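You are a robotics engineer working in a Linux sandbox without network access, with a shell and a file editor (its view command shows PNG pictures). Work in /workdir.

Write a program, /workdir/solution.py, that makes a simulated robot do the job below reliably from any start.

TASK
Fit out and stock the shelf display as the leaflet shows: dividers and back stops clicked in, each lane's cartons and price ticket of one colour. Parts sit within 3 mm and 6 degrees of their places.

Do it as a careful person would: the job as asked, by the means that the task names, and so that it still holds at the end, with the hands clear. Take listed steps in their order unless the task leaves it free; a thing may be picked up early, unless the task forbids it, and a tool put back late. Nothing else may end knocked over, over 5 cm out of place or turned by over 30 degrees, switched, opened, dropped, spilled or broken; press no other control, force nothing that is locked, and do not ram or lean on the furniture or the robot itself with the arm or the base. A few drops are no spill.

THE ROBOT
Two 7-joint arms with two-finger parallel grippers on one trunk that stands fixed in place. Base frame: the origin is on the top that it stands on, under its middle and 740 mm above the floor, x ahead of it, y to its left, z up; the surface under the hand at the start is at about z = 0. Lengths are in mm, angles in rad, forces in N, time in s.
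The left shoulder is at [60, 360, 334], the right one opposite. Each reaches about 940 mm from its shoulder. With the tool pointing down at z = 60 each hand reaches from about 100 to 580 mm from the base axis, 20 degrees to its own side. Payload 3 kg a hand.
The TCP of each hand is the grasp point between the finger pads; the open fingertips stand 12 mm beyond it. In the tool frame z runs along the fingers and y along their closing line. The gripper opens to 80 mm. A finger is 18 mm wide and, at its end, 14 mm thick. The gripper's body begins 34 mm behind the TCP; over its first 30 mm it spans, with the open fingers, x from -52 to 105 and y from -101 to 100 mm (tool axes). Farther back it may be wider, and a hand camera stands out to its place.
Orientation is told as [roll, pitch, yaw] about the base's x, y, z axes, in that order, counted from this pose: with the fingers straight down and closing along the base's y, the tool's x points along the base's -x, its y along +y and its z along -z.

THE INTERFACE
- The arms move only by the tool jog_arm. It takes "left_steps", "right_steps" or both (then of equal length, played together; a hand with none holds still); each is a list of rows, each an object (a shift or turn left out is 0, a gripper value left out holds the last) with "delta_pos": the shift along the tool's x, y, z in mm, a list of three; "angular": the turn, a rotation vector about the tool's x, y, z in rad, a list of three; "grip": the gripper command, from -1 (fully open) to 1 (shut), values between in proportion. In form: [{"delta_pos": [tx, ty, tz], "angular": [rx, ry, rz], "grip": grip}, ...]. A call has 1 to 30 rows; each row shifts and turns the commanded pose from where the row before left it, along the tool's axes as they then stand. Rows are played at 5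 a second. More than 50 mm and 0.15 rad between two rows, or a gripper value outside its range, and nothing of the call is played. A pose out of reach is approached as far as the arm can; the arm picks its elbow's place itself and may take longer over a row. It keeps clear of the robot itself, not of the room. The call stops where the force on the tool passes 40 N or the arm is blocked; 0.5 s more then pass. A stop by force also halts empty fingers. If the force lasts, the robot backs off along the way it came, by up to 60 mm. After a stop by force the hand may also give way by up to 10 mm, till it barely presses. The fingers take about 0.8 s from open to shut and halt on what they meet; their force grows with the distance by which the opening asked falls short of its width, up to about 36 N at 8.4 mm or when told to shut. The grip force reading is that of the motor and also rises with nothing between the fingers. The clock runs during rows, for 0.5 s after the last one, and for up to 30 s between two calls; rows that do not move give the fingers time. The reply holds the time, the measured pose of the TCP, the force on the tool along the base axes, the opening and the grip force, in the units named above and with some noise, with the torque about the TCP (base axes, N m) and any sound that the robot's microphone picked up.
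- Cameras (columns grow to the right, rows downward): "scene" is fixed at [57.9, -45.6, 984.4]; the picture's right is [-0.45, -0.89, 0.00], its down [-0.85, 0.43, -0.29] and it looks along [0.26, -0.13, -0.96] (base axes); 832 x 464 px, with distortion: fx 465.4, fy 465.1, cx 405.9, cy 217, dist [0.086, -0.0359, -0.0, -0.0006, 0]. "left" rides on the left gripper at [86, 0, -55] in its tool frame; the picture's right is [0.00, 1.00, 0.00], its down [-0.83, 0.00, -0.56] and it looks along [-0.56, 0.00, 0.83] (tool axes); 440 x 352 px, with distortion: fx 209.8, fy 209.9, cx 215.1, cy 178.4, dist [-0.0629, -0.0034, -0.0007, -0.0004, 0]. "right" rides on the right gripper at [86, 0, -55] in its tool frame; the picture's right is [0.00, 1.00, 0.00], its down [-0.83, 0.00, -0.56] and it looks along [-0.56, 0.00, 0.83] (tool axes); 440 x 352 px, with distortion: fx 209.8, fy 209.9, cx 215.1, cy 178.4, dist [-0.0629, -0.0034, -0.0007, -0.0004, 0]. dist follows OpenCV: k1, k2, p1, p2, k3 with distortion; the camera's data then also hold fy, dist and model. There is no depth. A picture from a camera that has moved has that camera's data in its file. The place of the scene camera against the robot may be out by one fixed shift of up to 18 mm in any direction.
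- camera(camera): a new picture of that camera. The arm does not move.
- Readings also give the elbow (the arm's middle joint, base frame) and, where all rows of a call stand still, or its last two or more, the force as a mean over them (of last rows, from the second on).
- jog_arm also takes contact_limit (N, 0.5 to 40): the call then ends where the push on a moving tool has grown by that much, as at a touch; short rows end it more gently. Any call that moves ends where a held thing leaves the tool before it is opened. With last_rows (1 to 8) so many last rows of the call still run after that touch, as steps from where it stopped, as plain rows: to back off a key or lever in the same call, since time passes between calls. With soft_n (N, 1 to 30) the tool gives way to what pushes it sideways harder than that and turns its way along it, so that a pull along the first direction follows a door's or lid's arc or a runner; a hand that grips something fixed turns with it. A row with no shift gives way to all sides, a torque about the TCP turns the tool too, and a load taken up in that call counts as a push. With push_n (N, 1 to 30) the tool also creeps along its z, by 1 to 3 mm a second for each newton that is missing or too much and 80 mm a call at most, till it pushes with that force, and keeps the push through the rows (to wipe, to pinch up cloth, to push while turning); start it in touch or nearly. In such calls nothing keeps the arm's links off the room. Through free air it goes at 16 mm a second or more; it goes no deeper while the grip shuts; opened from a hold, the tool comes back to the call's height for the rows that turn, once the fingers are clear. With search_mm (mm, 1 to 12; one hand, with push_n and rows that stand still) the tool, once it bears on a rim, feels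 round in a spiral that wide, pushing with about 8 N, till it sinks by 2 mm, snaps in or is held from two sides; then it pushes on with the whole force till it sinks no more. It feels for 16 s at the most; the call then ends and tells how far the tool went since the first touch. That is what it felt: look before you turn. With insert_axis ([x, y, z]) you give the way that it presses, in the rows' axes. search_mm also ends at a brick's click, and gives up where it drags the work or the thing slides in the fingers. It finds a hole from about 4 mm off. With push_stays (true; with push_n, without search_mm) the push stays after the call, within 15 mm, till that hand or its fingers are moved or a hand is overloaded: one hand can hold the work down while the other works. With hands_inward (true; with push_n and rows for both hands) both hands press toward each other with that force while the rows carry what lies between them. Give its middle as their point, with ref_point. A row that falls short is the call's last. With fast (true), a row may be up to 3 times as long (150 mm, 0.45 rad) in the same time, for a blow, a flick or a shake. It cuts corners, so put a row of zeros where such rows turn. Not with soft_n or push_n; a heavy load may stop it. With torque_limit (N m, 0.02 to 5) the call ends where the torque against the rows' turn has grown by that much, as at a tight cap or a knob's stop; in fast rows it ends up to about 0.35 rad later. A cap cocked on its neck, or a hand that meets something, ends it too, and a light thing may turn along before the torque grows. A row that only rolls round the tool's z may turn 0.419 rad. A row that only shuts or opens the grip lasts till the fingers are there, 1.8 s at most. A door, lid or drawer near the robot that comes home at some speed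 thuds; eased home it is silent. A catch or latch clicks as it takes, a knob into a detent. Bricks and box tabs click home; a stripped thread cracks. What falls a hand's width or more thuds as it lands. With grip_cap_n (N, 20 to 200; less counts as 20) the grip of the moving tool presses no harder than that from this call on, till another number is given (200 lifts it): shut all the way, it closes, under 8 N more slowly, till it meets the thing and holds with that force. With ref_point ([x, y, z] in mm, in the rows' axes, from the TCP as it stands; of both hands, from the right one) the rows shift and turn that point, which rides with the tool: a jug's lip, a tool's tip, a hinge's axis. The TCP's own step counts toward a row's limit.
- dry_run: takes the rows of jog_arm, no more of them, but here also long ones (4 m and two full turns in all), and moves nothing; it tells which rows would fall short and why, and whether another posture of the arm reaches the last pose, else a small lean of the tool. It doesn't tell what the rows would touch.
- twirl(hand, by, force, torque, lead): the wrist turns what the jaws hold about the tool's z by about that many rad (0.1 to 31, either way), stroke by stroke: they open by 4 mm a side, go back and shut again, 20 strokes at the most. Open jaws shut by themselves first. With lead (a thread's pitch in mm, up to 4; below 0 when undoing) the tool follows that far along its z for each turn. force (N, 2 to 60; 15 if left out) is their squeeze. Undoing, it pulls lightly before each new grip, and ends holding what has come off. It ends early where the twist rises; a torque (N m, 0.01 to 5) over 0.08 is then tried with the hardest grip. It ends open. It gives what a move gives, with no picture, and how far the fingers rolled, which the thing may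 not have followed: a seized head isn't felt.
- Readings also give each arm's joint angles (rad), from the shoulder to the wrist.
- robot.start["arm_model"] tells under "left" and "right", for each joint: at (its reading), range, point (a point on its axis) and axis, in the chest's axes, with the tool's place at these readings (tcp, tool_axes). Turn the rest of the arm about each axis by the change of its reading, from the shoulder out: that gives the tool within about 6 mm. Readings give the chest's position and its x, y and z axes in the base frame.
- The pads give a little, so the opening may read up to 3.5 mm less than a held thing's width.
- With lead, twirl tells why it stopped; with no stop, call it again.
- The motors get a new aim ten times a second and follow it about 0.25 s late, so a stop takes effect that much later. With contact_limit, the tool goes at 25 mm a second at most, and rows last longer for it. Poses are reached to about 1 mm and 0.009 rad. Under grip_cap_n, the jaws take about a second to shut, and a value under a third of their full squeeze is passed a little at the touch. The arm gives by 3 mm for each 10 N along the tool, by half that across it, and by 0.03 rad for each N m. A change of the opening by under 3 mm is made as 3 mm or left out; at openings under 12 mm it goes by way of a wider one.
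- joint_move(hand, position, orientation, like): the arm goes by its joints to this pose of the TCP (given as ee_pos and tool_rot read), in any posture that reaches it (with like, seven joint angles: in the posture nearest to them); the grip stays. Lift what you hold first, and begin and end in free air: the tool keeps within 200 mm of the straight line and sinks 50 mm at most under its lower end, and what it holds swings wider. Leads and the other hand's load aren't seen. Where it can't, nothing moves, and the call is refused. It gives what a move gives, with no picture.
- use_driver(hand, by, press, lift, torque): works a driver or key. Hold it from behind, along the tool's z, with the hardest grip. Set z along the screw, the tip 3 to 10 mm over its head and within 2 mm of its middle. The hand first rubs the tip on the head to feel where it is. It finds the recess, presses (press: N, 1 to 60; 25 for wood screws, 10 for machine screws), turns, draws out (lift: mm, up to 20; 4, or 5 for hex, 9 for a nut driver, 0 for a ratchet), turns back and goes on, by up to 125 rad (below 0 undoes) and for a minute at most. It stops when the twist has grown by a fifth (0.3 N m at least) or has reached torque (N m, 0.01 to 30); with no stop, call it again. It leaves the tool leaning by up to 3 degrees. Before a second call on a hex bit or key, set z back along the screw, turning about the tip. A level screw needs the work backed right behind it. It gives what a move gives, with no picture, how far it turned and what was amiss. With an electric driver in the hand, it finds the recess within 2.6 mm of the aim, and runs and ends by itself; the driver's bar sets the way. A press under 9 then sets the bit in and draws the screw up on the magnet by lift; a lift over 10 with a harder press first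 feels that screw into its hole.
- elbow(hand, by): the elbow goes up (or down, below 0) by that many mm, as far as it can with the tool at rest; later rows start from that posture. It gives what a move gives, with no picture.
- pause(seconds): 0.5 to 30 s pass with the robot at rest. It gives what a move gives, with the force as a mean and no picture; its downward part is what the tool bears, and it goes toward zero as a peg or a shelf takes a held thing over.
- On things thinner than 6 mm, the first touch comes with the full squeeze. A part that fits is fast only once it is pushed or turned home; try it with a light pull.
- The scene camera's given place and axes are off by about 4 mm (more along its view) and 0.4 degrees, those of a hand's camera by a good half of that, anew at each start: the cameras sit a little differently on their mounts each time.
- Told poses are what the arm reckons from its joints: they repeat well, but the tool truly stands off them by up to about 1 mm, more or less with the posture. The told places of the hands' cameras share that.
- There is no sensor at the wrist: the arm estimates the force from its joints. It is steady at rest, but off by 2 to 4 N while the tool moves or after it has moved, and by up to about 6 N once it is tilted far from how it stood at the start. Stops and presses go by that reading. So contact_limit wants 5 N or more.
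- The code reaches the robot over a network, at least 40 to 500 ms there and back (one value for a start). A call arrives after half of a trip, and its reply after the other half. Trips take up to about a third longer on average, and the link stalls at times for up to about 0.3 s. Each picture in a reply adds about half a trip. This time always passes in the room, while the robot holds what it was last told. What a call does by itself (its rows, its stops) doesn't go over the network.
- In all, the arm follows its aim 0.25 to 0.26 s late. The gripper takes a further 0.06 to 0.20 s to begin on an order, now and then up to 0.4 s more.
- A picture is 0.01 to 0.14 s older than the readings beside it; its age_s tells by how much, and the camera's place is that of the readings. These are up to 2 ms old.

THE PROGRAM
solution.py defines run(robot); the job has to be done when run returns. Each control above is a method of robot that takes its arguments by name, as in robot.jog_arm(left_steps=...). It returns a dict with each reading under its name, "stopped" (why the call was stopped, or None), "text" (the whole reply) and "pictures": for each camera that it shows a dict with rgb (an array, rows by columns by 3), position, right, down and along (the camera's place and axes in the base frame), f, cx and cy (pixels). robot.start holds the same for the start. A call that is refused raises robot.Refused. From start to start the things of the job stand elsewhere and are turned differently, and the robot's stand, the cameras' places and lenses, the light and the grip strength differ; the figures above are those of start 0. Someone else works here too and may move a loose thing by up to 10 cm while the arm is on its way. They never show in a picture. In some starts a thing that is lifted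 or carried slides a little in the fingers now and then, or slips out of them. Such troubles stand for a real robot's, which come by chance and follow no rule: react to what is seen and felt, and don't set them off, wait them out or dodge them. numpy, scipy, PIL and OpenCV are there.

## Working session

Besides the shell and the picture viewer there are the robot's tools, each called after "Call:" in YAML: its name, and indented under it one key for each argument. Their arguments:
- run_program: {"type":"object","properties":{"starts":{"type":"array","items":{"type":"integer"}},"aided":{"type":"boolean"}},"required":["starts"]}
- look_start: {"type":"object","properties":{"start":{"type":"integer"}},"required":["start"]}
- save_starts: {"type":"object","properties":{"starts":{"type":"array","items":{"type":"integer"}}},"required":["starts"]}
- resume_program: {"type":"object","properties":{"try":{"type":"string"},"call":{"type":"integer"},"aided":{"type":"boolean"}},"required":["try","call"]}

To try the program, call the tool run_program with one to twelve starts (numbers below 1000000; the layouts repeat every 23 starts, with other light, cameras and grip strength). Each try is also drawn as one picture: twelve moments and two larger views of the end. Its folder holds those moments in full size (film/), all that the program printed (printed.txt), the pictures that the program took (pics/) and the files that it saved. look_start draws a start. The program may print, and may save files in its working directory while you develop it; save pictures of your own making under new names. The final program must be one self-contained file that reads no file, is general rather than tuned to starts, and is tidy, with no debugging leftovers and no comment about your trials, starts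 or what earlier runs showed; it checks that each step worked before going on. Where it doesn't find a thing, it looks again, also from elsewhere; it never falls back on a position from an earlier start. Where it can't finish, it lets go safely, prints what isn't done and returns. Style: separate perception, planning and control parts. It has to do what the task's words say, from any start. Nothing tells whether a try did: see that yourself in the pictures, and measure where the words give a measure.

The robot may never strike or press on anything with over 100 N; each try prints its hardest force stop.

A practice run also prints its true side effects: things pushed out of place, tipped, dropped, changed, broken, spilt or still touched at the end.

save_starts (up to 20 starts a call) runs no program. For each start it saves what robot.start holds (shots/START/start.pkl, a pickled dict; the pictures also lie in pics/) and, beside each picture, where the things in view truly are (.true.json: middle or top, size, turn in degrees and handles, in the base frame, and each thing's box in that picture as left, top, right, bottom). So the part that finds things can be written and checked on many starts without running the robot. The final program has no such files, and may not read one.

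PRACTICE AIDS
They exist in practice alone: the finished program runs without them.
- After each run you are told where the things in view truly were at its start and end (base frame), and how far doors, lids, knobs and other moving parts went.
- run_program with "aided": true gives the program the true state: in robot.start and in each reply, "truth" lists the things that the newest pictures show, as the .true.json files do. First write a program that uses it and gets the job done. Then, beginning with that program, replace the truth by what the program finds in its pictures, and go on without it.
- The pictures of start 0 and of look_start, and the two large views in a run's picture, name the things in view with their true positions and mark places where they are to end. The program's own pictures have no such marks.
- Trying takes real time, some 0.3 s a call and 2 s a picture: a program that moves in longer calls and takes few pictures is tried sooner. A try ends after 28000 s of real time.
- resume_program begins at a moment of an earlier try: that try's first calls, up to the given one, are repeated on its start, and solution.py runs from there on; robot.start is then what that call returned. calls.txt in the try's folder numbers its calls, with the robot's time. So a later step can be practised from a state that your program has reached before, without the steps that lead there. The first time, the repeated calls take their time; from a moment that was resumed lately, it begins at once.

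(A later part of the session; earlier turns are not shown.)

View /tmp/v.png

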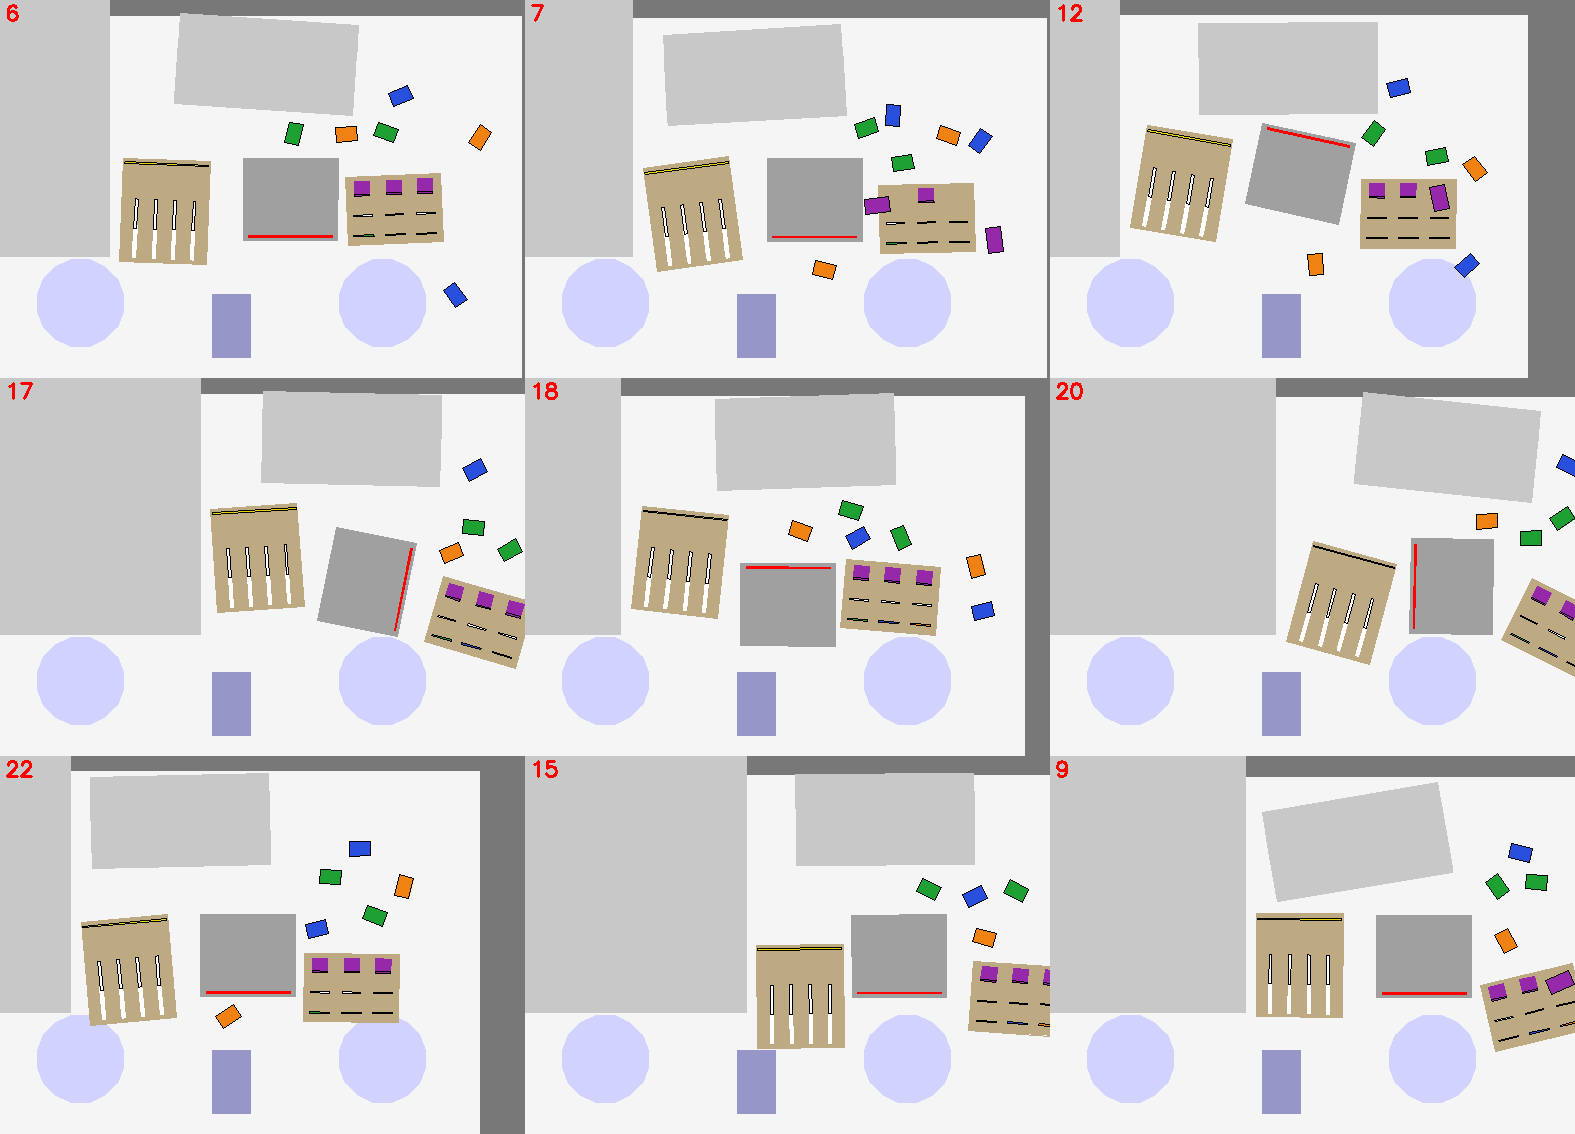

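```bash
cd /workdir; cat > dev/why.py <<'E'
import collections
def why(W,p,where=None,seat=None,hands=HANDS,taking=True,top=6,grasps=None):
    s=Station(W,p,p.pose if where is None else where,seat=seat); rows=[]; cnt=collections.Counter()
    for g in grasps or GRASPS[p.kind]:
        T=s.where@g.tool
        if T[2,2]>-.45 or (seat and not g.firm): continue
        pal=PALM.at(T); gaps=[pal.gap(b) for b in (s.room,W.things([p]),FOOT_ROOM)]
        fg=finger_boxes(g.width+(5 if taking else 2.4)).at(T).gap(s.fine if taking else s.snug)
        for h in hands:
            Q=postures(h,T,144); Q=Q[np.abs(Q[:,2])<1.6]; sp=s.spaces[h]
            ok=min(gaps)>2 and fg>taking
            if not len(Q): cnt[h,'noik',ok]+=1; continue
            c=sp.clearance(Q,True); k=c.argmax(); q=Q[k]
            pl=sphere_places(h,q); outer=(sp.link>=2)&(sp.link<7)
            rm=(sp.obstacles.distance(pl[outer])-sp.keep_off[outer]); i,j=np.unravel_index(rm.argmin(),rm.shape)
            acc=ok and s.least_cost(h,g,taking)<np.inf and s.access(h,g)
            cnt[h,'ACC' if acc else 'noway' if c[k]>8 and ok else 'arm' if c[k]<=8 else 'hand',ok]+=1
            rows.append((min(min(gaps)-2,fg-taking,c[k]-8)+100*bool(acc),f"{h[0]} w{g.width} tip{apply(g.tool,(0,0,12)).round(0)} z{g.tool[:3,2].round(2)} x{T[:2,0].round(1)} palm room/things/foot {np.round(gaps)} fing {fg:.1f} arm {c[k]:.0f} (L{sp.link[outer][i]} box{j} {rm.min():.0f}) q{q.round(1)} {acc and round(acc.cost,1)}"))
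    print(P(s.where),{f'{k[0][0]}:{k[1]}{"" if k[2] else "-"}':v for k,v in cnt.items()})
    for r in sorted(rows,key=lambda r:-r[0])[:top]: print('  %.0f'%r[0],r[1])
def near(W,xy,kind): return min((p for p in W.parts if p.kind is kind),key=lambda p:np.linalg.norm(p.pose[:2,3]-xy))
def built(n,steps,more=0):
    W=layout(n); d=base_drag(W)
    if d: W.base=d[1][-1]
    return W.filled([s for st in STEPS[:steps] for s in st]+STEPS[steps][:more])
def whyseat(W,seat,**k):
    p=W.candidates(seat)[0]; why(W,p,W.base@seat.pose,seat,taking=False,**k)
E
cat > /tmp/w.py <<'E'
exec(open('/workdir/dev/load.py').read()); exec(open('/workdir/dev/why.py').read())
W=layout(6); why(W,near(W,(80,-534),CARTON),top=4)
W=layout(12); why(W,near(W,(150,-440),CARTON),top=4)
W=layout(22); why(W,near(W,(170,-290),TICKET),top=4)
for n,k in((7,1),(18,1),(17,0),(20,1),(20,2)):
    W=built(n,5,k); print(n,k); whyseat(W,STEPS[5][k],top=4)
W=built(20,0,3); whyseat(W,STEPS[0][3],top=4)
E
OMP_NUM_THREADS=1 python3 /tmp/w.py | sed 's/  */ /g'
```

```text
[ 78.4 -533.1 0. 36.3 0. ] {'l:noik-': 254, 'r:hand-': 44, 'l:noik': 42, 'r:noway': 12, 'r:noik-': 77, 'r:arm-': 165, 'r:arm': 28, 'l:arm-': 32, 'r:noik': 2}
 13 r w50 tip[ 0. 0. 54.] z[ 0. 0. -1.] x[ 0.6 -0.8] palm room/things/foot [30. 58. 15.] fing 35.0 arm 27 (L6 box2 27) q[-0.9 0.1 -0.9 2.9 -2.5 -0.2 -1.4] None
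 12 r w50 tip[ 0. 0. 61.] z[ 0. 0. -1.] x[ 0.6 -0.8] palm room/things/foot [30. 63. 15.] fing 35.0 arm 20 (L6 box2 20) q[-0.7 0.1 -1. 2.9 -2.6 -0.2 -1.3] None
 8 r w50 tip[ 0. -9. 75.] z[ 0. -0.14 -0.99] x[ 0.6 -0.8] palm room/things/foot [30. 71. 13.] fing 38.7 arm 16 (L6 box2 40) q[-1. -0.1 -0.8 3. -2.7 -0.1 -1.3] None
 7 r w50 tip[ 0. 9. 75.] z[ 0. 0.14 -0.99] x[ 0.6 -0.8] palm room/things/foot [30. 72. 14.] fing 31.2 arm 15 (L6 box2 15) q[-0.2 0.4 -1.5 2.9 -2.4 -0.4 -1.5] None
[ 148.8 -442. 0. 132. 0. ] {'l:noik-': 171, 'r:noik-': 192, 'l:arm-': 157, 'r:arm-': 134, 'r:hand-': 2}
 -8 r w34 tip[11. 5. 62.] z[ 0.65 0.28 -0.71] x[ 0.6 -0.3] palm room/things/foot [ 2. 30. 1.] fing -7.0 arm 9 (L6 box2 9) q[ 1.5 1.7 -1.2 2.9 1.3 2. 2. ] False
 -8 r w34 tip[11. 5. 62.] z[ 0.65 0.28 -0.71] x[-0.6 0.3] palm room/things/foot [ 2. 30. 7.] fing -7.0 arm 9 (L6 box2 9) q[ 1.5 1.6 -1.2 2.9 1.3 2. -1.1] False
 -10 r w34 tip[-11. -5. 62.] z[ 0.65 0.28 -0.71] x[ 0.6 -0.3] palm room/things/foot [-8. 30. 25.] fing 17.0 arm -1 (L6 box2 -1) q[ 1. 0.4 -1.4 3. 0.4 1. -3.6] False
 -10 r w34 tip[-11. -5. 62.] z[ 0.65 0.28 -0.71] x[-0.6 0.3] palm room/things/foot [-8. 30. 14.] fing 17.0 arm -1 (L6 box2 -1) q[ 1.4 1.6 -1.2 2.8 1.2 1.9 -1.1] False
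[ 169.7 -285.4 8. -90.5 0. ] {'l:arm-': 127, 'r:noik-': 92, 'l:hand-': 67, 'r:hand-': 92, 'r:arm-': 10}
 -3 l w48 tip[ 0. 4. 22.] z[ 0. -0.5 -0.87] x[ 0.9 -0. ] palm room/things/foot [28. -1. 6.] fing 7.0 arm 57 (L6 box47 69) q[ 0.4 1.4 1.2 1.6 -0.8 1.1 -1.5] False
 -3 r w48 tip[ 0. 4. 22.] z[ 0. -0.5 -0.87] x[ 0.9 -0. ] palm room/things/foot [28. -1. 6.] fing 7.0 arm 47 (L6 box63 47) q[ 0.3 0.5 -0.1 2.6 -2.8 -0.5 -0.1] False
 -5 l w48 tip[ 0. 4. 17.] z[ 0. -0.5 -0.87] x[ 0.9 -0. ] palm room/things/foot [23. -3. 6.] fing 5.2 arm 60 (L6 box47 64) q[ 0.4 1.4 1.2 1.6 -0.8 1.1 -1.5] False
 -5 r w48 tip[ 0. 4. 17.] z[ 0. -0.5 -0.87] x[ 0.9 -0. ] palm room/things/foot [23. -3. 6.] fing 5.2 arm 42 (L6 box63 42) q[ 0.4 0.6 -0.2 2.6 -2.7 -0.5 -0.2] False
7 1
[ 216.7 -205.3 7. -90. 0. ] {'l:hand-': 143, 'r:hand-': 165, 'l:ACC': 11, 'r:ACC': 9, 'l:arm-': 40, 'r:arm-': 17, 'r:noik-': 1, 'r:noway': 2}
 105 l w48 tip[ 0. 4. 22.] z[ 0. 0.14 -0.99] x[1. 0.] palm room/things/foot [30. 8. 9.] fing 5.1 arm 33 (L3 box66 61) q[ 1.6 0.6 -0.3 2.1 0. 0.4 -1.8] 1.3
 105 r w48 tip[ 0. 4. 22.] z[ 0. 0.14 -0.99] x[1. 0.] palm room/things/foot [30. 8. 9.] fing 5.1 arm 72 (L6 box62 80) q[ 1.2 0.2 -0.5 2.8 -2.7 -0. 0.3] 4.7
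 105 l w48 tip[ 0. -4. 22.] z[ 0. 0.07 -1. ] x[1. 0.] palm room/things/foot [30. 7. 9.] fing 13.0 arm 41 (L5 box66 77) q[ 1.4 0.6 -0.1 2.1 -0. 0.5 -1.8] 1.1
 104 l w48 tip[ 0. 0. 22.] z[ 0. 0.07 -1. ] x[1. 0.] palm room/things/foot [30. 6. 13.] fing 9.0 arm 44 (L6 box62 78) q[ 1.1 0.6 0.2 2.1 -0.4 0.5 -1.5] 1.0
18 1
[329.7 -9.8 7. 89.6 0. ] {'l:hand-': 149, 'r:hand-': 149, 'l:ACC': 33, 'r:ACC': 33, 'l:arm-': 12, 'r:arm-': 12}
 113 l w48 tip[ 0. -4. 22.] z[ 0. 0.24 -0.97] x[-1. 0.] palm room/things/foot [ 30. 18. 242.] fing 13.3 arm 74 (L6 box29 74) q[ 1.7 0.6 -0.7 2.3 0.9 0.7 0.2] 0.3
 113 r w48 tip[ 0. -4. 22.] z[ 0. 0.24 -0.97] x[-1. 0.] palm room/things/foot [ 30. 18. 242.] fing 13.3 arm 74 (L6 box29 74) q[ 1.7 0.5 -0.8 2.4 0.9 0.7 0.2] 0.3
 110 l w48 tip[ 0. -4. 22.] z[ 0. 0.37 -0.93] x[-0.9 0. ] palm room/things/foot [ 30. 12. 247.] fing 13.5 arm 59 (L6 box29 59) q[ 1.7 0.7 -0.8 2.2 1. 1. 0.1] 0.4
 110 r w48 tip[ 0. -4. 22.] z[ 0. 0.37 -0.93] x[-0.9 0. ] palm room/things/foot [ 30. 12. 247.] fing 13.5 arm 59 (L6 box29 59) q[ 1.7 0.7 -0.9 2.3 1. 1. 0.1] 0.4
17 0
[ 253. -387.1 7. -10.8 0. ] {'l:hand-': 112, 'r:hand-': 188, 'l:noik-': 70, 'l:arm-': 12, 'r:arm-': 2, 'r:noik-': 4}
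 -12 r w48 tip[ 0. 0. 16.] z[ 0. 0.85 -0.53] x[0.1 0.5] palm room/things/foot [ 7. 10. -10.] fing 1.4 arm 53 (L6 box21 53) q[ 0.6 1. -1.1 2.8 1.5 1.8 -0.3] False
 -12 r w48 tip[ 0. 0. 22.] z[ 0. 0.85 -0.53] x[0.1 0.5] palm room/things/foot [ 13. 15. -10.] fing 7.4 arm 59 (L6 box21 59) q[ 0.5 0.7 -1. 2.8 1.4 1.6 -0.3] False
 -13 r w48 tip[ 0. 4. 17.] z[ 0. 0.85 -0.53] x[0.1 0.5] palm room/things/foot [ 8. 11. -11.] fing 2.4 arm 54 (L6 box21 54) q[ 0.4 0.7 -1. 2.8 1.4 1.5 -0.3] False
 -13 r w48 tip[ 0. 4. 22.] z[ 0. 0.85 -0.53] x[0.1 0.5] palm room/things/foot [ 13. 16. -11.] fing 7.4 arm 59 (L6 box21 59) q[ 0.5 0.7 -1. 2.8 1.4 1.6 -0.3] False
20 1
[ 265.6 -291.3 7. 165.7 0. ] {'l:hand-': 137, 'r:hand-': 173, 'l:arm-': 30, 'l:noik-': 26, 'r:arm-': 20, 'l:ACC': 1, 'r:noway': 1}
 101 l w48 tip[ 0. 4. 22.] z[ 0. 0.07 -1. ] x[-0.2 -1. ] palm room/things/foot [30. 3. 12.] fing 5.0 arm 46 (L6 box29 46) q[ 1. 0.8 0.3 1.7 -0.3 0.6 -3.5] 2.0
 1 r w48 tip[ 0. 4. 22.] z[ 0. 0.07 -1. ] x[-0.2 -1. ] palm room/things/foot [30. 3. 12.] fing 5.0 arm 46 (L6 box29 46) q[ 0.4 0.3 0.1 2.7 2.8 -0.2 -3.6] None
 0 l w48 tip[ 0. 0. 22.] z[ 0. 0. -1.] x[-0.2 -1. ] palm room/things/foot [30. 2. 11.] fing 9.0 arm 49 (L6 box29 49) q[ 0.9 0.9 0.5 1.6 -0.5 0.8 -3.4] False
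 0 r w48 tip[ 0. 0. 22.] z[ 0. 0. -1.] x[-0.2 -1. ] palm room/things/foot [30. 2. 11.] fing 9.0 arm 49 (L6 box29 49) q[ 0.2 0.3 0.2 2.7 2.7 -0.1 -3.6] False
20 2
[ 329.5 -307.6 7. 165.7 0. ] {'l:hand-': 112, 'r:hand-': 148, 'l:arm-': 44, 'r:arm-': 46, 'l:noik-': 38}
 -9 l w48 tip[ 0. 4. 22.] z[ 0. 0. -1.] x[0.2 1. ] palm room/things/foot [30. -7. 56.] fing 0.5 arm 36 (L6 box29 36) q[ 1.2 0.9 -0. 1.4 0. 0.8 -0.6] False
 -9 r w48 tip[ 0. 4. 22.] z[ 0. 0. -1.] x[0.2 1. ] palm room/things/foot [30. -7. 56.] fing 0.5 arm 36 (L6 box29 36) q[-0.1 0.2 -0. 3. -1. -0. -3.5] False
 -9 l w48 tip[ 0. 0. 22.] z[ 0. 0. -1.] x[0.2 1. ] palm room/things/foot [30. -7. 58.] fing 0.5 arm 34 (L6 box29 34) q[ 1.3 0.9 -0.1 1.4 0.1 0.8 -0.7] False
 -9 r w48 tip[ 0. 0. 22.] z[ 0. 0. -1.] x[0.2 1. ] palm room/things/foot [30. -7. 58.] fing 0.5 arm 34 (L6 box29 34) q[-0.1 0.2 0. 3. -1. 0. -3.5] False
[ 211.9 -368.4 7. 165.7 0. ] {'l:arm-': 19, 'r:arm-': 25, 'l:noik-': 11, 'r:hand-': 9, 'l:hand-': 6, 'r:noik-': 2}
 -26 l w7 tip[ 0. -14. 27.] z[ 0. 0.64 -0.77] x[-0.2 -0.7] palm room/things/foot [ 30. -6. -24.] fing 21.2 arm 32 (L6 box29 44) q[ 0.7 1. 0.6 1.8 -0.7 -0.1 -3.4] False
 -26 l w7 tip[ 0. -14. 27.] z[ 0. 0.64 -0.77] x[0.2 0.7] palm room/things/foot [ 11. -6. -24.] fing 21.2 arm 32 (L6 box29 35) q[ 0.7 1.1 0.6 1.7 -0.9 -0.1 -0. ] False
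 -33 l w7 tip[ 0. -14. 27.] z[ 0. 0.5 -0.87] x[-0.2 -0.8] palm room/things/foot [ 30. -1. -31.] fing 21.8 arm 21 (L6 box29 33) q[ 0.5 1.2 0.9 1.6 -1.2 0.4 -3. ] False
 -33 r w7 tip[ 0. -14. 27.] z[ 0. 0.5 -0.87] x[-0.2 -0.8] palm room/things/foot [ 30. -1. -31.] fing 21.8 arm 33 (L6 box29 36) q[ 1.6 0.8 -1.1 2.8 -2.4 -0.5 1.5] False
```

```bash
cd /workdir; cat dev/hook.py dev/build.sh; ls dev; cat > /tmp/w.py <<'E'
exec(open('/workdir/dev/load.py').read()); exec(open('/workdir/dev/why.py').read())
for n in (7,18,22):
    W=built(n,5,0); print('L',n,'right',W.right)
    for p in W.parts:
        if p.kind is TICKET: why(W,p,top=2)
E
OMP_NUM_THREADS=1 python3 /tmp/w.py | sed 's/  */ /g'
```

```text
import pickle as _pk, time as _tm, traceback as _tb
np.set_printoptions(precision=1,suppress=True,linewidth=170)
class _Rec:
    def __init__(s,r):
        s._r=r; s.start=r.start; s.Refused=r.Refused; s.last=r.start; s.shots=[]; s.n=0; s.log=[]; s.truth=r.start.get('truth')
        if not all(h in (r.start.get('pictures') or {}) for h in HANDS):
            s.start=s.last=dict(r.pause(seconds=0.5)); s.start['pictures']={h:r.camera(camera=h)['pictures'][h] for h in HANDS}; s.n=3
        for h in HANDS: s._keep(h,s.start)
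    def _keep(s,c,r):
        d=dict(r['pictures'][c]); d['rgb']=cv2.imencode('.png',d['rgb'])[1]; d.update(cam=c,truth=r.get('truth'),call=s.n,tag=TAG[0],read={k:v for k,v in s.last.items() if k not in('pictures','truth')}); s.shots.append(d)
    def __getattr__(s,k):
        f=getattr(s._r,k)
        def g(**a):
            try: r=f(**a)
            except s.Refused as e: print('refused',s.n,k,str(e)[:200],np.round(a.get('like',0),2)); raise
            s.n+=1
            if k=='camera': s._keep(a['camera'],r); s.truth=r.get('truth')
            elif k!='dry_run': s.last=r; s.log.append((s.n,k,a,{k:v for k,v in r.items() if k not in('pictures','truth')}))
            return r
        return g
TAG=['']
_run=run
def run(robot):
    rec=_Rec(robot); t0=_tm.time(); c0=_tm.process_time()
    try: _run(rec)
    except _Cap: _print('CAPPED')
    except Exception: _print(_tb.format_exc()[-700:])
    finally:
        _pk.dump(rec.shots,open('shots.pkl','wb')); _pk.dump(rec.log,open('log.pkl','wb')); _print('real %.0f cpu %.0f sim %.0f calls %d setbacks %d open %d'%(_tm.time()-t0,_tm.process_time()-c0,rec.last['t'],rec.n,len(_SB),len(_LEFT)))
#!/bin/bash
# build.sh [extra.py ...]  -> development build with tracing
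cd /workdir; cat src/*.py dev/trace.py "$@" dev/hook.py > solution.py; python3 -m py_compile solution.py && echo built
alarms.py
build.sh
cam.py
dry.py
embed.py
expA.py
expB.py
expC.py
feas.py
fing.py
geo.pkl
geo.py
heldset.py
hook.py
jumps.py
k0.py
kin.py
lay
load.py
map.py
mock.py
p16.py
p17.py
p18.py
p19.py
p20.py
plan.py
probe2.py
probe_lib.py
sub.py
survey0.py
survey1.py
t1.py
t2.py
t3.py
tr.py
trace.py
tx.sh
view.py
why.py
L 7 right -692.0
[ 202. -332.4 8. -88.7 0. ] {'l:hand-': 75, 'r:hand-': 70, 'l:arm-': 117, 'r:arm-': 33, 'r:noik-': 91, 'l:noik-': 2}
 -1 l w48 tip[ 0. 0. 22.] z[ 0. -0.24 -0.97] x[1. 0.] palm room/things/foot [30. 2. 1.] fing 6.8 arm 48 (L4 box29 80) q[ 0.5 1.6 1.4 1.4 -1.4 1.3 -1.3] False
 -1 r w48 tip[ 0. 0. 22.] z[ 0. -0.24 -0.97] x[1. 0.] palm room/things/foot [30. 2. 1.] fing 6.8 arm 71 (L6 box60 91) q[-0.4 0.4 0.8 2.8 2.4 -0.3 1. ] False
[ 203.6 -407.2 8. -88.2 0. ] {'l:arm-': 131, 'r:hand-': 79, 'r:noik-': 80, 'l:ACC': 5, 'r:noway': 12, 'l:arm': 4, 'l:hand-': 8, 'l:noik': 14, 'r:arm': 5, 'l:noik-': 30, 'r:ACC': 7, 'r:arm-': 10, 'r:noik': 1, 'l:noway': 2}
 106 l w48 tip[ 0. 0. 22.] z[ 0. -0.37 -0.93] x[0.9 0. ] palm room/things/foot [30. 30. 11.] fing 6.8 arm 20 (L3 box66 108) q[ 1. 1.4 0.8 0.7 -0.4 1.3 -1.7] 3.4
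 106 r w48 tip[ 0. 0. 22.] z[ 0. -0.77 -0.64] x[-0.6 -0. ] palm room/things/foot [25. 17. 17.] fing 6.8 arm 70 (L6 box20 87) q[ 0.7 0.4 -0.7 2.8 0.2 0.9 -0.3] 1.2
[ 205.3 -482.5 8. -88.7 0. ] {'l:noik-': 111, 'r:hand-': 61, 'l:noik': 81, 'r:noway': 28, 'r:ACC': 52, 'r:arm-': 40, 'r:noik-': 12, 'r:arm': 1, 'l:arm-': 2}
 106 r w48 tip[ 0. 4. 22.] z[ 0. -0.5 -0.87] x[0.9 0. ] palm room/things/foot [28. 20. 30.] fing 7.3 arm 79 (L3 box66 110) q[ 1.4 1.2 -1.2 2.9 1.3 1.3 1.9] 3.4
 106 r w48 tip[ 0. 4. 22.] z[ 0. -0.5 -0.87] x[-0.9 -0. ] palm room/things/foot [30. 30. 30.] fing 7.3 arm 82 (L3 box66 82) q[ 1.5 1.4 -1.2 2.9 1.4 1.4 -1.3] 3.4
L 18 right -640.0
[ 205.4 -240.5 8. -94.6 0. ] {'l:hand-': 123, 'r:hand-': 141, 'l:arm-': 70, 'r:arm-': 44, 'r:noik-': 8, 'l:ACC': 1, 'r:ACC': 1}
 102 l w3 tip[ 0. 0. 16.] z[ 0.26 0. -0.97] x[-0.1 -1. ] palm room/things/foot [30. 4. 18.] fing 5.7 arm 62 (L6 box59 65) q[ 0.6 0.8 0.7 2. -1.1 0.4 -2.8] 2.5
 102 r w3 tip[ 0. 0. 16.] z[ 0.26 0. -0.97] x[-0.1 -1. ] palm room/things/foot [30. 4. 18.] fing 5.7 arm 65 (L6 box59 65) q[ 1. 0.4 -0. 2.7 2.8 -0.3 -3.3] 3.7
[ 199.5 -315.3 8. -94.6 0. ] {'l:hand-': 59, 'r:hand-': 76, 'l:arm-': 113, 'r:noik-': 85, 'l:ACC': 20, 'r:ACC': 10, 'r:arm': 3, 'r:arm-': 13, 'r:noway': 4, 'r:noik': 3, 'l:noik-': 2}
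 106 l w48 tip[ 0. 0. 22.] z[ 0. -0.77 -0.64] x[-0.6 0.1] palm room/things/foot [25. 17. 14.] fing 7.0 arm 53 (L6 box20 87) q[ 0.6 1.5 1.1 1.1 -0.4 1.4 1.2] 0.8
 106 r w48 tip[ 0. 0. 22.] z[ 0. -0.77 -0.64] x[-0.6 0.1] palm room/things/foot [25. 17. 14.] fing 7.0 arm 65 (L5 box62 87) q[ 1.3 0.5 -1. 2.8 0.8 1.1 -0.4] 1.4
[ 193.5 -390.1 8. -94.6 0. ] {'l:arm-': 141, 'r:hand-': 44, 'r:arm-': 37, 'r:noik-': 97, 'l:hand-': 9, 'l:ACC': 6, 'r:noway': 4, 'l:noik': 10, 'r:noik': 6, 'l:noik-': 28, 'r:ACC': 6}
 106 r w48 tip[ 0. 0. 22.] z[ 0. -0.77 -0.64] x[-0.6 0.1] palm room/things/foot [25. 17. 8.] fing 7.0 arm 56 (L6 box20 87) q[ 1.3 0.8 -1.1 2.8 0.8 1.2 -0.7] 1.8
 105 l w48 tip[ 0. 4. 22.] z[ 0. -0.37 -0.93] x[ 0.9 -0.1] palm room/things/foot [30. 30. 7.] fing 7.0 arm 39 (L4 box60 110) q[ 0.8 1.7 1.4 0.8 -1.1 1.4 -1.7] 2.4
L 22 right -592.0
[ 170.3 -210.4 8. -90.5 0. ] {'l:hand-': 70, 'r:hand-': 110, 'l:arm-': 88, 'l:ACC': 36, 'r:ACC': 20, 'r:noway': 16, 'r:arm-': 36, 'r:noik-': 12}
 106 l w48 tip[ 0. 0. 22.] z[ 0. -0.37 -0.93] x[ 0.9 -0. ] palm room/things/foot [30. 20. 11.] fing 7.0 arm 63 (L6 box63 86) q[ 0.4 1. 0.9 2. -0.6 0.8 -1.5] 0.8
 106 r w48 tip[ 0. 0. 22.] z[ 0. -0.37 -0.93] x[ 0.9 -0. ] palm room/things/foot [30. 20. 11.] fing 7.0 arm 75 (L6 box63 86) q[ 0.7 0.5 -0.2 2.7 -2.5 -0.4 -0.1] 4.7
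[ 169.7 -285.4 8. -90.5 0. ] {'l:arm-': 127, 'r:noik-': 92, 'l:hand-': 61, 'r:hand-': 86, 'l:ACC': 6, 'r:noway': 4, 'r:arm-': 10, 'r:ACC': 2}
 104 l w48 tip[ 0. 4. 22.] z[ 0. -0.5 -0.87] x[ 0.9 -0. ] palm room/things/foot [28. 20. 6.] fing 7.0 arm 57 (L6 box60 91) q[ 0.4 1.4 1.2 1.6 -0.8 1.1 -1.5] 1.3
 104 l w48 tip[ 0. 4. 17.] z[ 0. -0.5 -0.87] x[ 0.9 -0. ] palm room/things/foot [23. 15. 6.] fing 5.2 arm 60 (L6 box60 86) q[ 0.4 1.4 1.2 1.6 -0.8 1.1 -1.5] 1.3
[ 169. -360.4 8. -90.5 0. ] {'l:arm-': 153, 'r:noik-': 108, 'r:hand-': 43, 'r:arm-': 43, 'l:hand-': 37, 'l:noik-': 4}
 -1 l w48 tip[ 0. 0. 22.] z[ 0. -0.85 -0.53] x[-0.5 0. ] palm room/things/foot [14. 6. 1.] fing 3.4 arm 32 (L6 box20 67) q[0.9 1.5 0.8 0.7 0.1 1.5 1.1] False
 -1 r w48 tip[ 0. 0. 22.] z[ 0. -0.85 -0.53] x[-0.5 0. ] palm room/things/foot [14. 6. 1.] fing 3.4 arm 44 (L6 box20 67) q[ 0.5 0.4 -0.4 2.8 0.2 1. -0.2] False
```

```bash
cd /workdir; python3 - <<'E'
exec(open('dev/sub.py').read())
sub('/workdir/dev/trace.py',"after=lambda s,m,r,p,h,v:note('  held'","after=lambda s,m,r,p,h,v,*a:note('  held'")
E
cat > dev/p23.py <<'E'

def run(robot):
    global LONGEST_DRAG
    job=Job(robot); job.survey(); W,rig,arms=job.place,job.rig,job.arms
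    if crampedness(W.base)>50:
        LONGEST_DRAG=85
        d=base_drag(W); job.attempt(job.handler.drag,*d); _print('base moved',apart(W.base_home,W.base))
    else:
        tool=W.tray@pose((124,40,14),TOOL_DOWN@rot_z(np.pi/2))
        best=None
        for k in range(4):
            T=tool@pose(turn=rot_z(k*np.pi/2)); T=shifted(T,W.tray[:3,0]*(7*(abs(T[:3,1]@W.tray[:3,0])>.7)))
            j,c=arms.space('right',0).rated_postures([T,shifted(T,80*Z),shifted(T,170*Z)],near_work=True)
            if len(j) and hand_boxes(0).at(T).gap(W.things())>1.5 and (best is None or c[0]<best[0]): best=(c[0],j[0],T)
        _,j,T=best; rig.set_fingers('right',0); arms.park('left'); arms.go('right',j)
        _print(rig.jog('right',T,step=5,contact_limit=10),rig.tool('right')[:3,3])
        _print(rig.jog('right',shifted(T,-18*W.tray[:3,0]),step=1,contact_limit=32),rig.tool('right')[:3,3],rig.force('right'),rig.reply['stopped'])
        rig.jog('right',T,shifted(T,170*Z))
        v=arms.look_round(W.tray[:3,3],290,(0.0,2.1)); f=fit(*holder_model(TRAY),W.tray,v,(12,12,.08)); _print('tray moved',_D(inverse(W.tray)@f.pose),f.match)
E
dev/build.sh dev/p23.py
```

```text
built
```

Call:
run_program:
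  starts: [9,22]
  aided: true

```text
start 9: the program ran to its end; ended at 124 s after 49 calls; force stops 0; side effects: none; picture: runs/023_start9/film.png
truly, at the start (base frame, mm): display base middle [305.0, -340.0, 14.0], turned -90.0 degrees; front fence middle [156.0, -530.0, 27.0], turned -77.0 degrees; price ticket middle [127.0, -614.0, 23.0], turned -77.0 degrees; descaler carton middle [418.0, -787.0, 40.0], turned -89.0 degrees; descaler carton middle [551.0, -569.0, 40.0], turned -103.0 degrees; front fence middle [173.0, -603.0, 27.0], turned -77.0 degrees; price ticket middle [144.0, -687.0, 23.0], turned -77.0 degrees; drain cleaner carton middle [342.0, -534.0, 40.0], turned -152.0 degrees; drain cleaner carton middle [569.0, -745.0, 40.0], turned -147.0 degrees; front fence middle [191.0, -676.0, 27.0], turned -77.0 degrees; price ticket middle [109.0, -541.0, 23.0], turned -77.0 degrees; cistern block carton middle [482.0, -607.0, 40.0], turned -94.0 degrees; cistern block carton middle [471.0, -514.0, 40.0], turned -145.0 degrees; display header middle [393.0, -43.0, 71.0], turned -90.0 degrees; lane divider middle [238.0, 27.0, 33.0], turned -90.0 degrees; lane divider middle [238.0, -19.0, 33.0], turned -90.0 degrees
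truly, at the end (base frame, mm): display base middle [357.0, -308.0, 14.0], turned -86.0 degrees; descaler carton middle [418.0, -787.0, 40.0], turned -89.0 degrees; descaler carton middle [551.0, -569.0, 40.0], turned -103.0 degrees; drain cleaner carton middle [342.0, -534.0, 40.0], turned -152.0 degrees; drain cleaner carton middle [569.0, -745.0, 40.0], turned -147.0 degrees; cistern block carton middle [482.0, -607.0, 40.0], turned -94.0 degrees; cistern block carton middle [471.0, -514.0, 40.0], turned -145.0 degrees; display header middle [393.0, -43.0, 71.0], turned -90.0 degrees; lane divider middle [238.0, 27.0, 33.0], turned -90.0 degrees; lane divider middle [238.0, -19.0, 33.0], turned -90.0 degrees; lane divider middle [238.0, -65.0, 33.0], turned -90.0 degrees; lane divider middle [238.0, -111.0, 33.0], turned -90.0 degrees; back stop middle [242.0, -664.0, 25.0], turned -156.0 degrees; display leaflet middle [567.0, -183.0, 133.0], turned -80.0 degrees; divider holder middle [288.0, -42.0, 12.0], turned -90.0 degrees; display parts holder middle [185.0, -600.0, 8.0], turned -77.0 degrees
base moved (np.float64(62.202830762702064), np.float64(0.06811385679896438))
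real 146 cpu 67 sim 124 calls 49 setbacks 0 open 0

start 22: the program ran to its end; ended at 38 s after 25 calls; force stops 0; side effects: none; picture: runs/023_start22/film.png
truly, at the start (base frame, mm): display base middle [305.0, -40.0, 14.0], turned -90.0 degrees; front fence middle [217.0, -211.0, 27.0], turned -90.0 degrees; price ticket middle [169.0, -286.0, 23.0], turned -90.0 degrees; descaler carton middle [560.0, -306.0, 40.0], turned -90.0 degrees; descaler carton middle [369.0, -204.0, 40.0], turned -78.0 degrees; front fence middle [217.0, -286.0, 27.0], turned -90.0 degrees; price ticket middle [168.0, -361.0, 23.0], turned -90.0 degrees; drain cleaner carton middle [161.0, 7.0, 40.0], turned 122.0 degrees; drain cleaner carton middle [470.0, -411.0, 40.0], turned 166.0 degrees; front fence middle [216.0, -361.0, 27.0], turned -90.0 degrees; price ticket middle [169.0, -211.0, 23.0], turned -90.0 degrees; cistern block carton middle [400.0, -342.0, 40.0], turned -110.0 degrees; cistern block carton middle [492.0, -236.0, 40.0], turned -93.0 degrees; display header middle [384.0, 254.0, 71.0], turned -85.0 degrees; lane divider middle [223.0, 309.0, 33.0], turned -85.0 degrees; lane divider middle [227.0, 263.0, 33.0], turned -85.0 degrees
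truly, at the end (base frame, mm): display base middle [305.0, -40.0, 14.0], turned -90.0 degrees; front fence middle [217.0, -211.0, 27.0], turned -90.0 degrees; price ticket middle [169.0, -286.0, 23.0], turned -90.0 degrees; descaler carton middle [560.0, -306.0, 40.0], turned -90.0 degrees; descaler carton middle [369.0, -204.0, 40.0], turned -78.0 degrees; front fence middle [217.0, -286.0, 27.0], turned -90.0 degrees; price ticket middle [168.0, -361.0, 23.0], turned -90.0 degrees; drain cleaner carton middle [161.0, 7.0, 40.0], turned 122.0 degrees; drain cleaner carton middle [470.0, -411.0, 40.0], turned 166.0 degrees; front fence middle [216.0, -361.0, 27.0], turned -90.0 degrees; price ticket middle [169.0, -211.0, 23.0], turned -90.0 degrees; cistern block carton middle [400.0, -342.0, 40.0], turned -110.0 degrees; cistern block carton middle [492.0, -236.0, 40.0], turned -93.0 degrees; display header middle [384.0, 254.0, 71.0], turned -85.0 degrees; lane divider middle [223.0, 309.0, 33.0], turned -85.0 degrees; lane divider middle [227.0, 263.0, 33.0], turned -85.0 degrees
Traceback (most recent call last):
  File "solution.py", line 2859, in run
    try: _run(rec)
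         ~~~~^^^^^
  File "solution.py", line 2828, in run
    _,j,T=best; rig.set_fingers('right',0); arms.park('left'); arms.go('right',j)
    ^^^^^
TypeError: cannot unpack non-iterable NoneType object

real 94 cpu 69 sim 38 calls 24 setbacks 0 open 0
```

```bash
cd /workdir; cat > dev/p23.py <<'E'

def pushpose(W):
    best=None; sp=Space('right',W.room()+W.things(fine=False),PARKED)
    for (x,y,dx,dy) in [(s*126,y,-s,0) for s in(-1,1) for y in(-40,-10,20)]+[(x,106,0,-1) for x in(-38,38,0)]:
      d=W.tray[:3,:3]@np.array([dx,dy,0.])
      for k in range(2):
       for lean in (0,.3,.5):
        T=W.tray@pose((x,y,2),rot_of(lean*np.cross([dx,dy,0],Z))@rot_z(np.arctan2(dy,dx)+k*np.pi)@TOOL_DOWN)@pose(-12*Z); T=shifted(T,(1.5-finger_boxes(0).at(T).corners()[...,2].min())*Z)
        if hand_boxes(0).at(T).gap(W.things()+FOOT_ROOM)<1.5 or PALM.at(shifted(T,15*d)).gap(W.things()+FOOT_ROOM)<2: continue
        j,c=sp.rated_postures([T,shifted(T,80*Z),shifted(T,170*Z)],near_work=True)
        if len(j) and (best is None or c[0]<best[0]): best=(c[0],j[0],T,d)
    return best
def run(robot):
    job=Job(robot); job.survey(); W,rig,arms=job.place,job.rig,job.arms
    _,j,T,d=pushpose(W); rig.set_fingers('right',0); arms.park('left'); arms.go('right',j)
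    _print(rig.jog('right',T,step=5,contact_limit=10),rig.tool('right')[:3,3])
    _print(rig.jog('right',shifted(T,20*d),step=1,contact_limit=32),rig.tool('right')[:3,3],rig.force('right'),rig.reply['stopped'])
    rig.jog('right',T,shifted(T,170*Z)); rig.set_fingers('right',80)
    v=arms.look_round(W.tray[:3,3],290,(0.0,2.1)); f=fit(*holder_model(TRAY),W.tray,v,(12,12,.08)); _print('tray moved',_D(inverse(W.tray)@f.pose),f.match)
E
python3 - <<'E'
exec(open('/workdir/dev/load.py').read()); exec(open('/workdir/dev/p23.py').read())
for n in (22,3,7): b=pushpose(layout(n)); print(n,b and (b[0],P(b[2]),b[3]))
E
dev/build.sh dev/p23.py
```

```text
22 (np.float64(1.268898058988368), array([ 178.8, -153.7,   16.3,  -90.5,  151.4]), array([-0.01, -1.  ,  0.  ]))
3 (np.float64(1.00292568585405), array([ 237.1, -171.6,   16.3,  -86.9,  151.4]), array([ 0.05, -1.  ,  0.  ]))
7 (np.float64(2.8103314785729454), array([ 271.9, -535.3,   15.6,   91.1,  162.8]), array([-0.02,  1.  ,  0.  ]))
built
```

Call:
run_program:
  starts: [22]
  aided: true

```text
start 22: the program ran to its end; ended at 117 s after 45 calls; force stops 0; side effects: none; picture: runs/024_start22/film.png
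truly, at the start (base frame, mm): display base middle [305.0, -40.0, 14.0], turned -90.0 degrees; front fence middle [217.0, -211.0, 27.0], turned -90.0 degrees; price ticket middle [169.0, -286.0, 23.0], turned -90.0 degrees; descaler carton middle [560.0, -306.0, 40.0], turned -90.0 degrees; descaler carton middle [369.0, -204.0, 40.0], turned -78.0 degrees; front fence middle [217.0, -286.0, 27.0], turned -90.0 degrees; price ticket middle [168.0, -361.0, 23.0], turned -90.0 degrees; drain cleaner carton middle [161.0, 7.0, 40.0], turned 122.0 degrees; drain cleaner carton middle [470.0, -411.0, 40.0], turned 166.0 degrees; front fence middle [216.0, -361.0, 27.0], turned -90.0 degrees; price ticket middle [169.0, -211.0, 23.0], turned -90.0 degrees; cistern block carton middle [400.0, -342.0, 40.0], turned -110.0 degrees; cistern block carton middle [492.0, -236.0, 40.0], turned -93.0 degrees; display header middle [384.0, 254.0, 71.0], turned -85.0 degrees; lane divider middle [223.0, 309.0, 33.0], turned -85.0 degrees; lane divider middle [227.0, 263.0, 33.0], turned -85.0 degrees
truly, at the end (base frame, mm): display base middle [305.0, -40.0, 14.0], turned -90.0 degrees; front fence middle [218.0, -219.0, 27.0], turned -90.0 degrees; price ticket middle [170.0, -294.0, 23.0], turned -90.0 degrees; descaler carton middle [560.0, -306.0, 40.0], turned -90.0 degrees; descaler carton middle [369.0, -204.0, 40.0], turned -78.0 degrees; front fence middle [218.0, -294.0, 27.0], turned -90.0 degrees; price ticket middle [170.0, -369.0, 23.0], turned -90.0 degrees; drain cleaner carton middle [161.0, 7.0, 40.0], turned 122.0 degrees; drain cleaner carton middle [470.0, -411.0, 40.0], turned 166.0 degrees; front fence middle [218.0, -369.0, 27.0], turned -90.0 degrees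; price ticket middle [170.0, -219.0, 23.0], turned -90.0 degrees; cistern block carton middle [400.0, -342.0, 40.0], turned -110.0 degrees; cistern block carton middle [492.0, -236.0, 40.0], turned -93.0 degrees; display header middle [384.0, 254.0, 71.0], turned -85.0 degrees; lane divider middle [223.0, 309.0, 33.0], turned -85.0 degrees; lane divider middle [227.0, 263.0, 33.0], turned -85.0 degrees
True [ 178.2 -155.7   15.6]
True [ 178.  -173.7   16.4] [1.1 4.9 0.6] None
tray moved [7.6 1.1 0.  0.  0.  0.7] 0.6119416188493576
real 133 cpu 60 sim 117 calls 44 setbacks 0 open 0
```

```bash
cd /workdir; cat > /tmp/w.py <<'E'
exec(open('/workdir/dev/load.py').read()); exec(open('/workdir/dev/why.py').read())
n=int(sys.argv[1]); W=layout(n); W=W.filled([s for st in STEPS[:3] for s in st]); p=near(W,{6:(80,-534),12:(150,-440)}[n],CARTON)
s=Station(W,p,p.pose); rows=[]
for axis,w,sk,tips in ((Y,34,(0,.2,.4,.6,.75),[(x,0,z) for x in(-17,-9,0,9,17) for z in(55,66,73)]),(X,50,(0,.2,.35),[(0,y,z) for y in(-9,0,9) for z in(55,66,73)])):
  for skew in both_ways(*sk):
    for g in pinches(CARTON,axis,w,tips,both_ways(15,30,40,50,60),skew=skew,firm=False):
        T=s.where@g.tool
        a=PALM.at(T).gap(s.fine)
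        if a<0: continue
        b=finger_boxes(w+16+10*abs(skew)).at(T).gap(s.fine)
        if b<0: continue
        j,c=s.spaces['right'].rated_postures([T],near_work=True)
        if len(j): rows.append((c[0]+3*np.exp(-min(a,b)/4),w,skew,(rot_z(-skew)@apply(g.tool,(0,0,12))).round(0),np.degrees(np.arccos(-T[2,2])).round(),round(a,1),round(b,1),j[0].round(1),g))
print(n,W.right,len(rows))
k=0
for r in sorted(rows,key=lambda r:r[0]):
    acc=s.finger_room(r[-1])[0] and s.access('right',r[-1])
    if acc or k<3: print(round(r[0],1),*r[1:-1],acc and (round(acc.cost,1),acc.opening)); k+=1
    if k>11: break
E
export OMP_NUM_THREADS=1; (python3 /tmp/w.py 6 > /tmp/f0 & python3 /tmp/w.py 12 > /tmp/f1; wait); cat /tmp/f0 /tmp/f1 | sed 's/  */ /g;s/np.float64//g'; grep -n -i "drum\|foot" dev/*.py | head
```

```text
6 -692.0 13
1.9 34 -0.75 [17. 0. 55.] 60.0 4.0 30.0 [-0.4 0.3 -0.4 2.8 -0.6 1. -0.1] ((2.0), 72)
2.0 34 -0.75 [17. 0. 66.] 60.0 4.0 30.0 [-0.5 0.2 -0.3 2.9 -0.6 1.1 -0.1] ((2.0), 72)
2.0 34 -0.75 [17. 0. 73.] 60.0 4.0 30.0 [-0.5 0.2 -0.3 2.9 -0.6 1.1 -0.1] ((2.0), 72)
2.0 34 -0.75 [17. 0. 73.] 60.0 4.0 30.0 [-0.4 0.2 -0.4 2.9 -0.6 1.1 -3.3] ((2.0), 72)
2.5 34 -0.75 [17. 0. 66.] 60.0 2.5 30.0 [-0.4 0.2 -0.4 2.9 -0.6 1.1 -3.3] ((2.3), 72)
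12 -588.0 64
1.4 34 0.75 [-17. 0. 73.] 60.0 30.0 9.3 [ 0.1 0.2 -0.4 2.8 -0.2 1.1 -0.1] ((1.3), 72)
1.4 34 0.75 [-17. 0. 73.] 60.0 9.5 9.3 [-0.3 0.2 -0.1 2.8 -0.2 1.2 -3.2] ((1.4), 72)
1.5 34 0.6 [-17. 0. 55.] 60.0 12.0 16.1 [-0.1 0.3 -0.3 2.8 -0.1 1.1 -0.1] ((1.9), 72)
1.5 34 0.6 [-17. 0. 66.] 60.0 12.0 16.1 [-0. 0.2 -0.4 2.8 -0.1 1.1 -0.1] ((1.9), 72)
1.5 34 0.75 [-17. 0. 66.] 60.0 30.0 9.3 [ 0.1 0.2 -0.4 2.8 -0.2 1.1 -0.1] ((1.4), 72)
1.6 34 0.6 [-17. 0. 73.] 60.0 12.0 16.1 [ 0. 0.2 -0.4 2.8 -0.1 1.2 -0.1] ((1.9), 72)
1.6 34 0.6 [-17. 0. 73.] 60.0 9.5 16.1 [-0.3 0.2 -0.1 2.8 -0.2 1.2 -3.2] ((2.0), 72)
1.7 34 0.6 [-9. -0. 55.] 60.0 13.8 8.2 [-0. 0.3 -0.4 2.8 -0.1 1.1 -0.1] ((1.9), 72)
1.8 34 0.6 [-9. -0. 73.] 60.0 9.5 8.2 [-0.3 0.2 -0.1 2.8 -0.2 1.2 -3.2] ((2.0), 72)
1.8 34 0.6 [-9. -0. 66.] 60.0 13.8 8.2 [ 0. 0.2 -0.4 2.8 -0.1 1.1 -0.1] ((1.9), 72)
1.8 34 0.6 [-9. -0. 73.] 60.0 13.8 8.2 [ 0. 0.2 -0.5 2.8 -0.1 1.2 -0.1] ((2.0), 72)
1.9 34 0.75 [-17. 0. 55.] 60.0 20.1 9.3 [-0.3 0.3 -0.1 2.8 -0.2 1.1 -0. ] ((1.7), 72)
dev/map.py:6:    box(W.room()[1:3],(150,150,150)); box(LEAFLET_BOXES.at(W.leaflet),(200,200,215)); box(FOOT_ROOM,(170,170,170))
dev/p19.py:25:    # foot
dev/p19.py:32:                dry(('foot',yaw,az,z),'left',pose(c+250*u+(0,0,200-z),R2),pose(c+250*u,R2),pose(c+60*u,R2))
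dev/p23.py:9:        if hand_boxes(0).at(T).gap(W.things()+FOOT_ROOM)<1.5 or PALM.at(shifted(T,15*d)).gap(W.things()+FOOT_ROOM)<2: continue
dev/plan.py:7:    put(W.room()[1:3],(120,120,120)); put(W.room()[3:],(200,200,200)); put(FOOT_ROOM,(210,210,255)); put(TRUNK[:1],(150,150,200))
dev/why.py:7:        pal=PALM.at(T); gaps=[pal.gap(b) for b in (s.room,W.things([p]),FOOT_ROOM)]
dev/why.py:18:            rows.append((min(min(gaps)-2,fg-taking,c[k]-8)+100*bool(acc),f"{h[0]} w{g.width} tip{apply(g.tool,(0,0,12)).round(0)} z{g.tool[:3,2].round(2)} x{T[:2,0].round(1)} palm room/things/foot {np.round(gaps)} fing {fg:.1f} arm {c[k]:.0f} (L{sp.link[outer][i]} box{j} {rm.min():.0f}) q{q.round(1)} {acc and round(acc.cost,1)}"))
```

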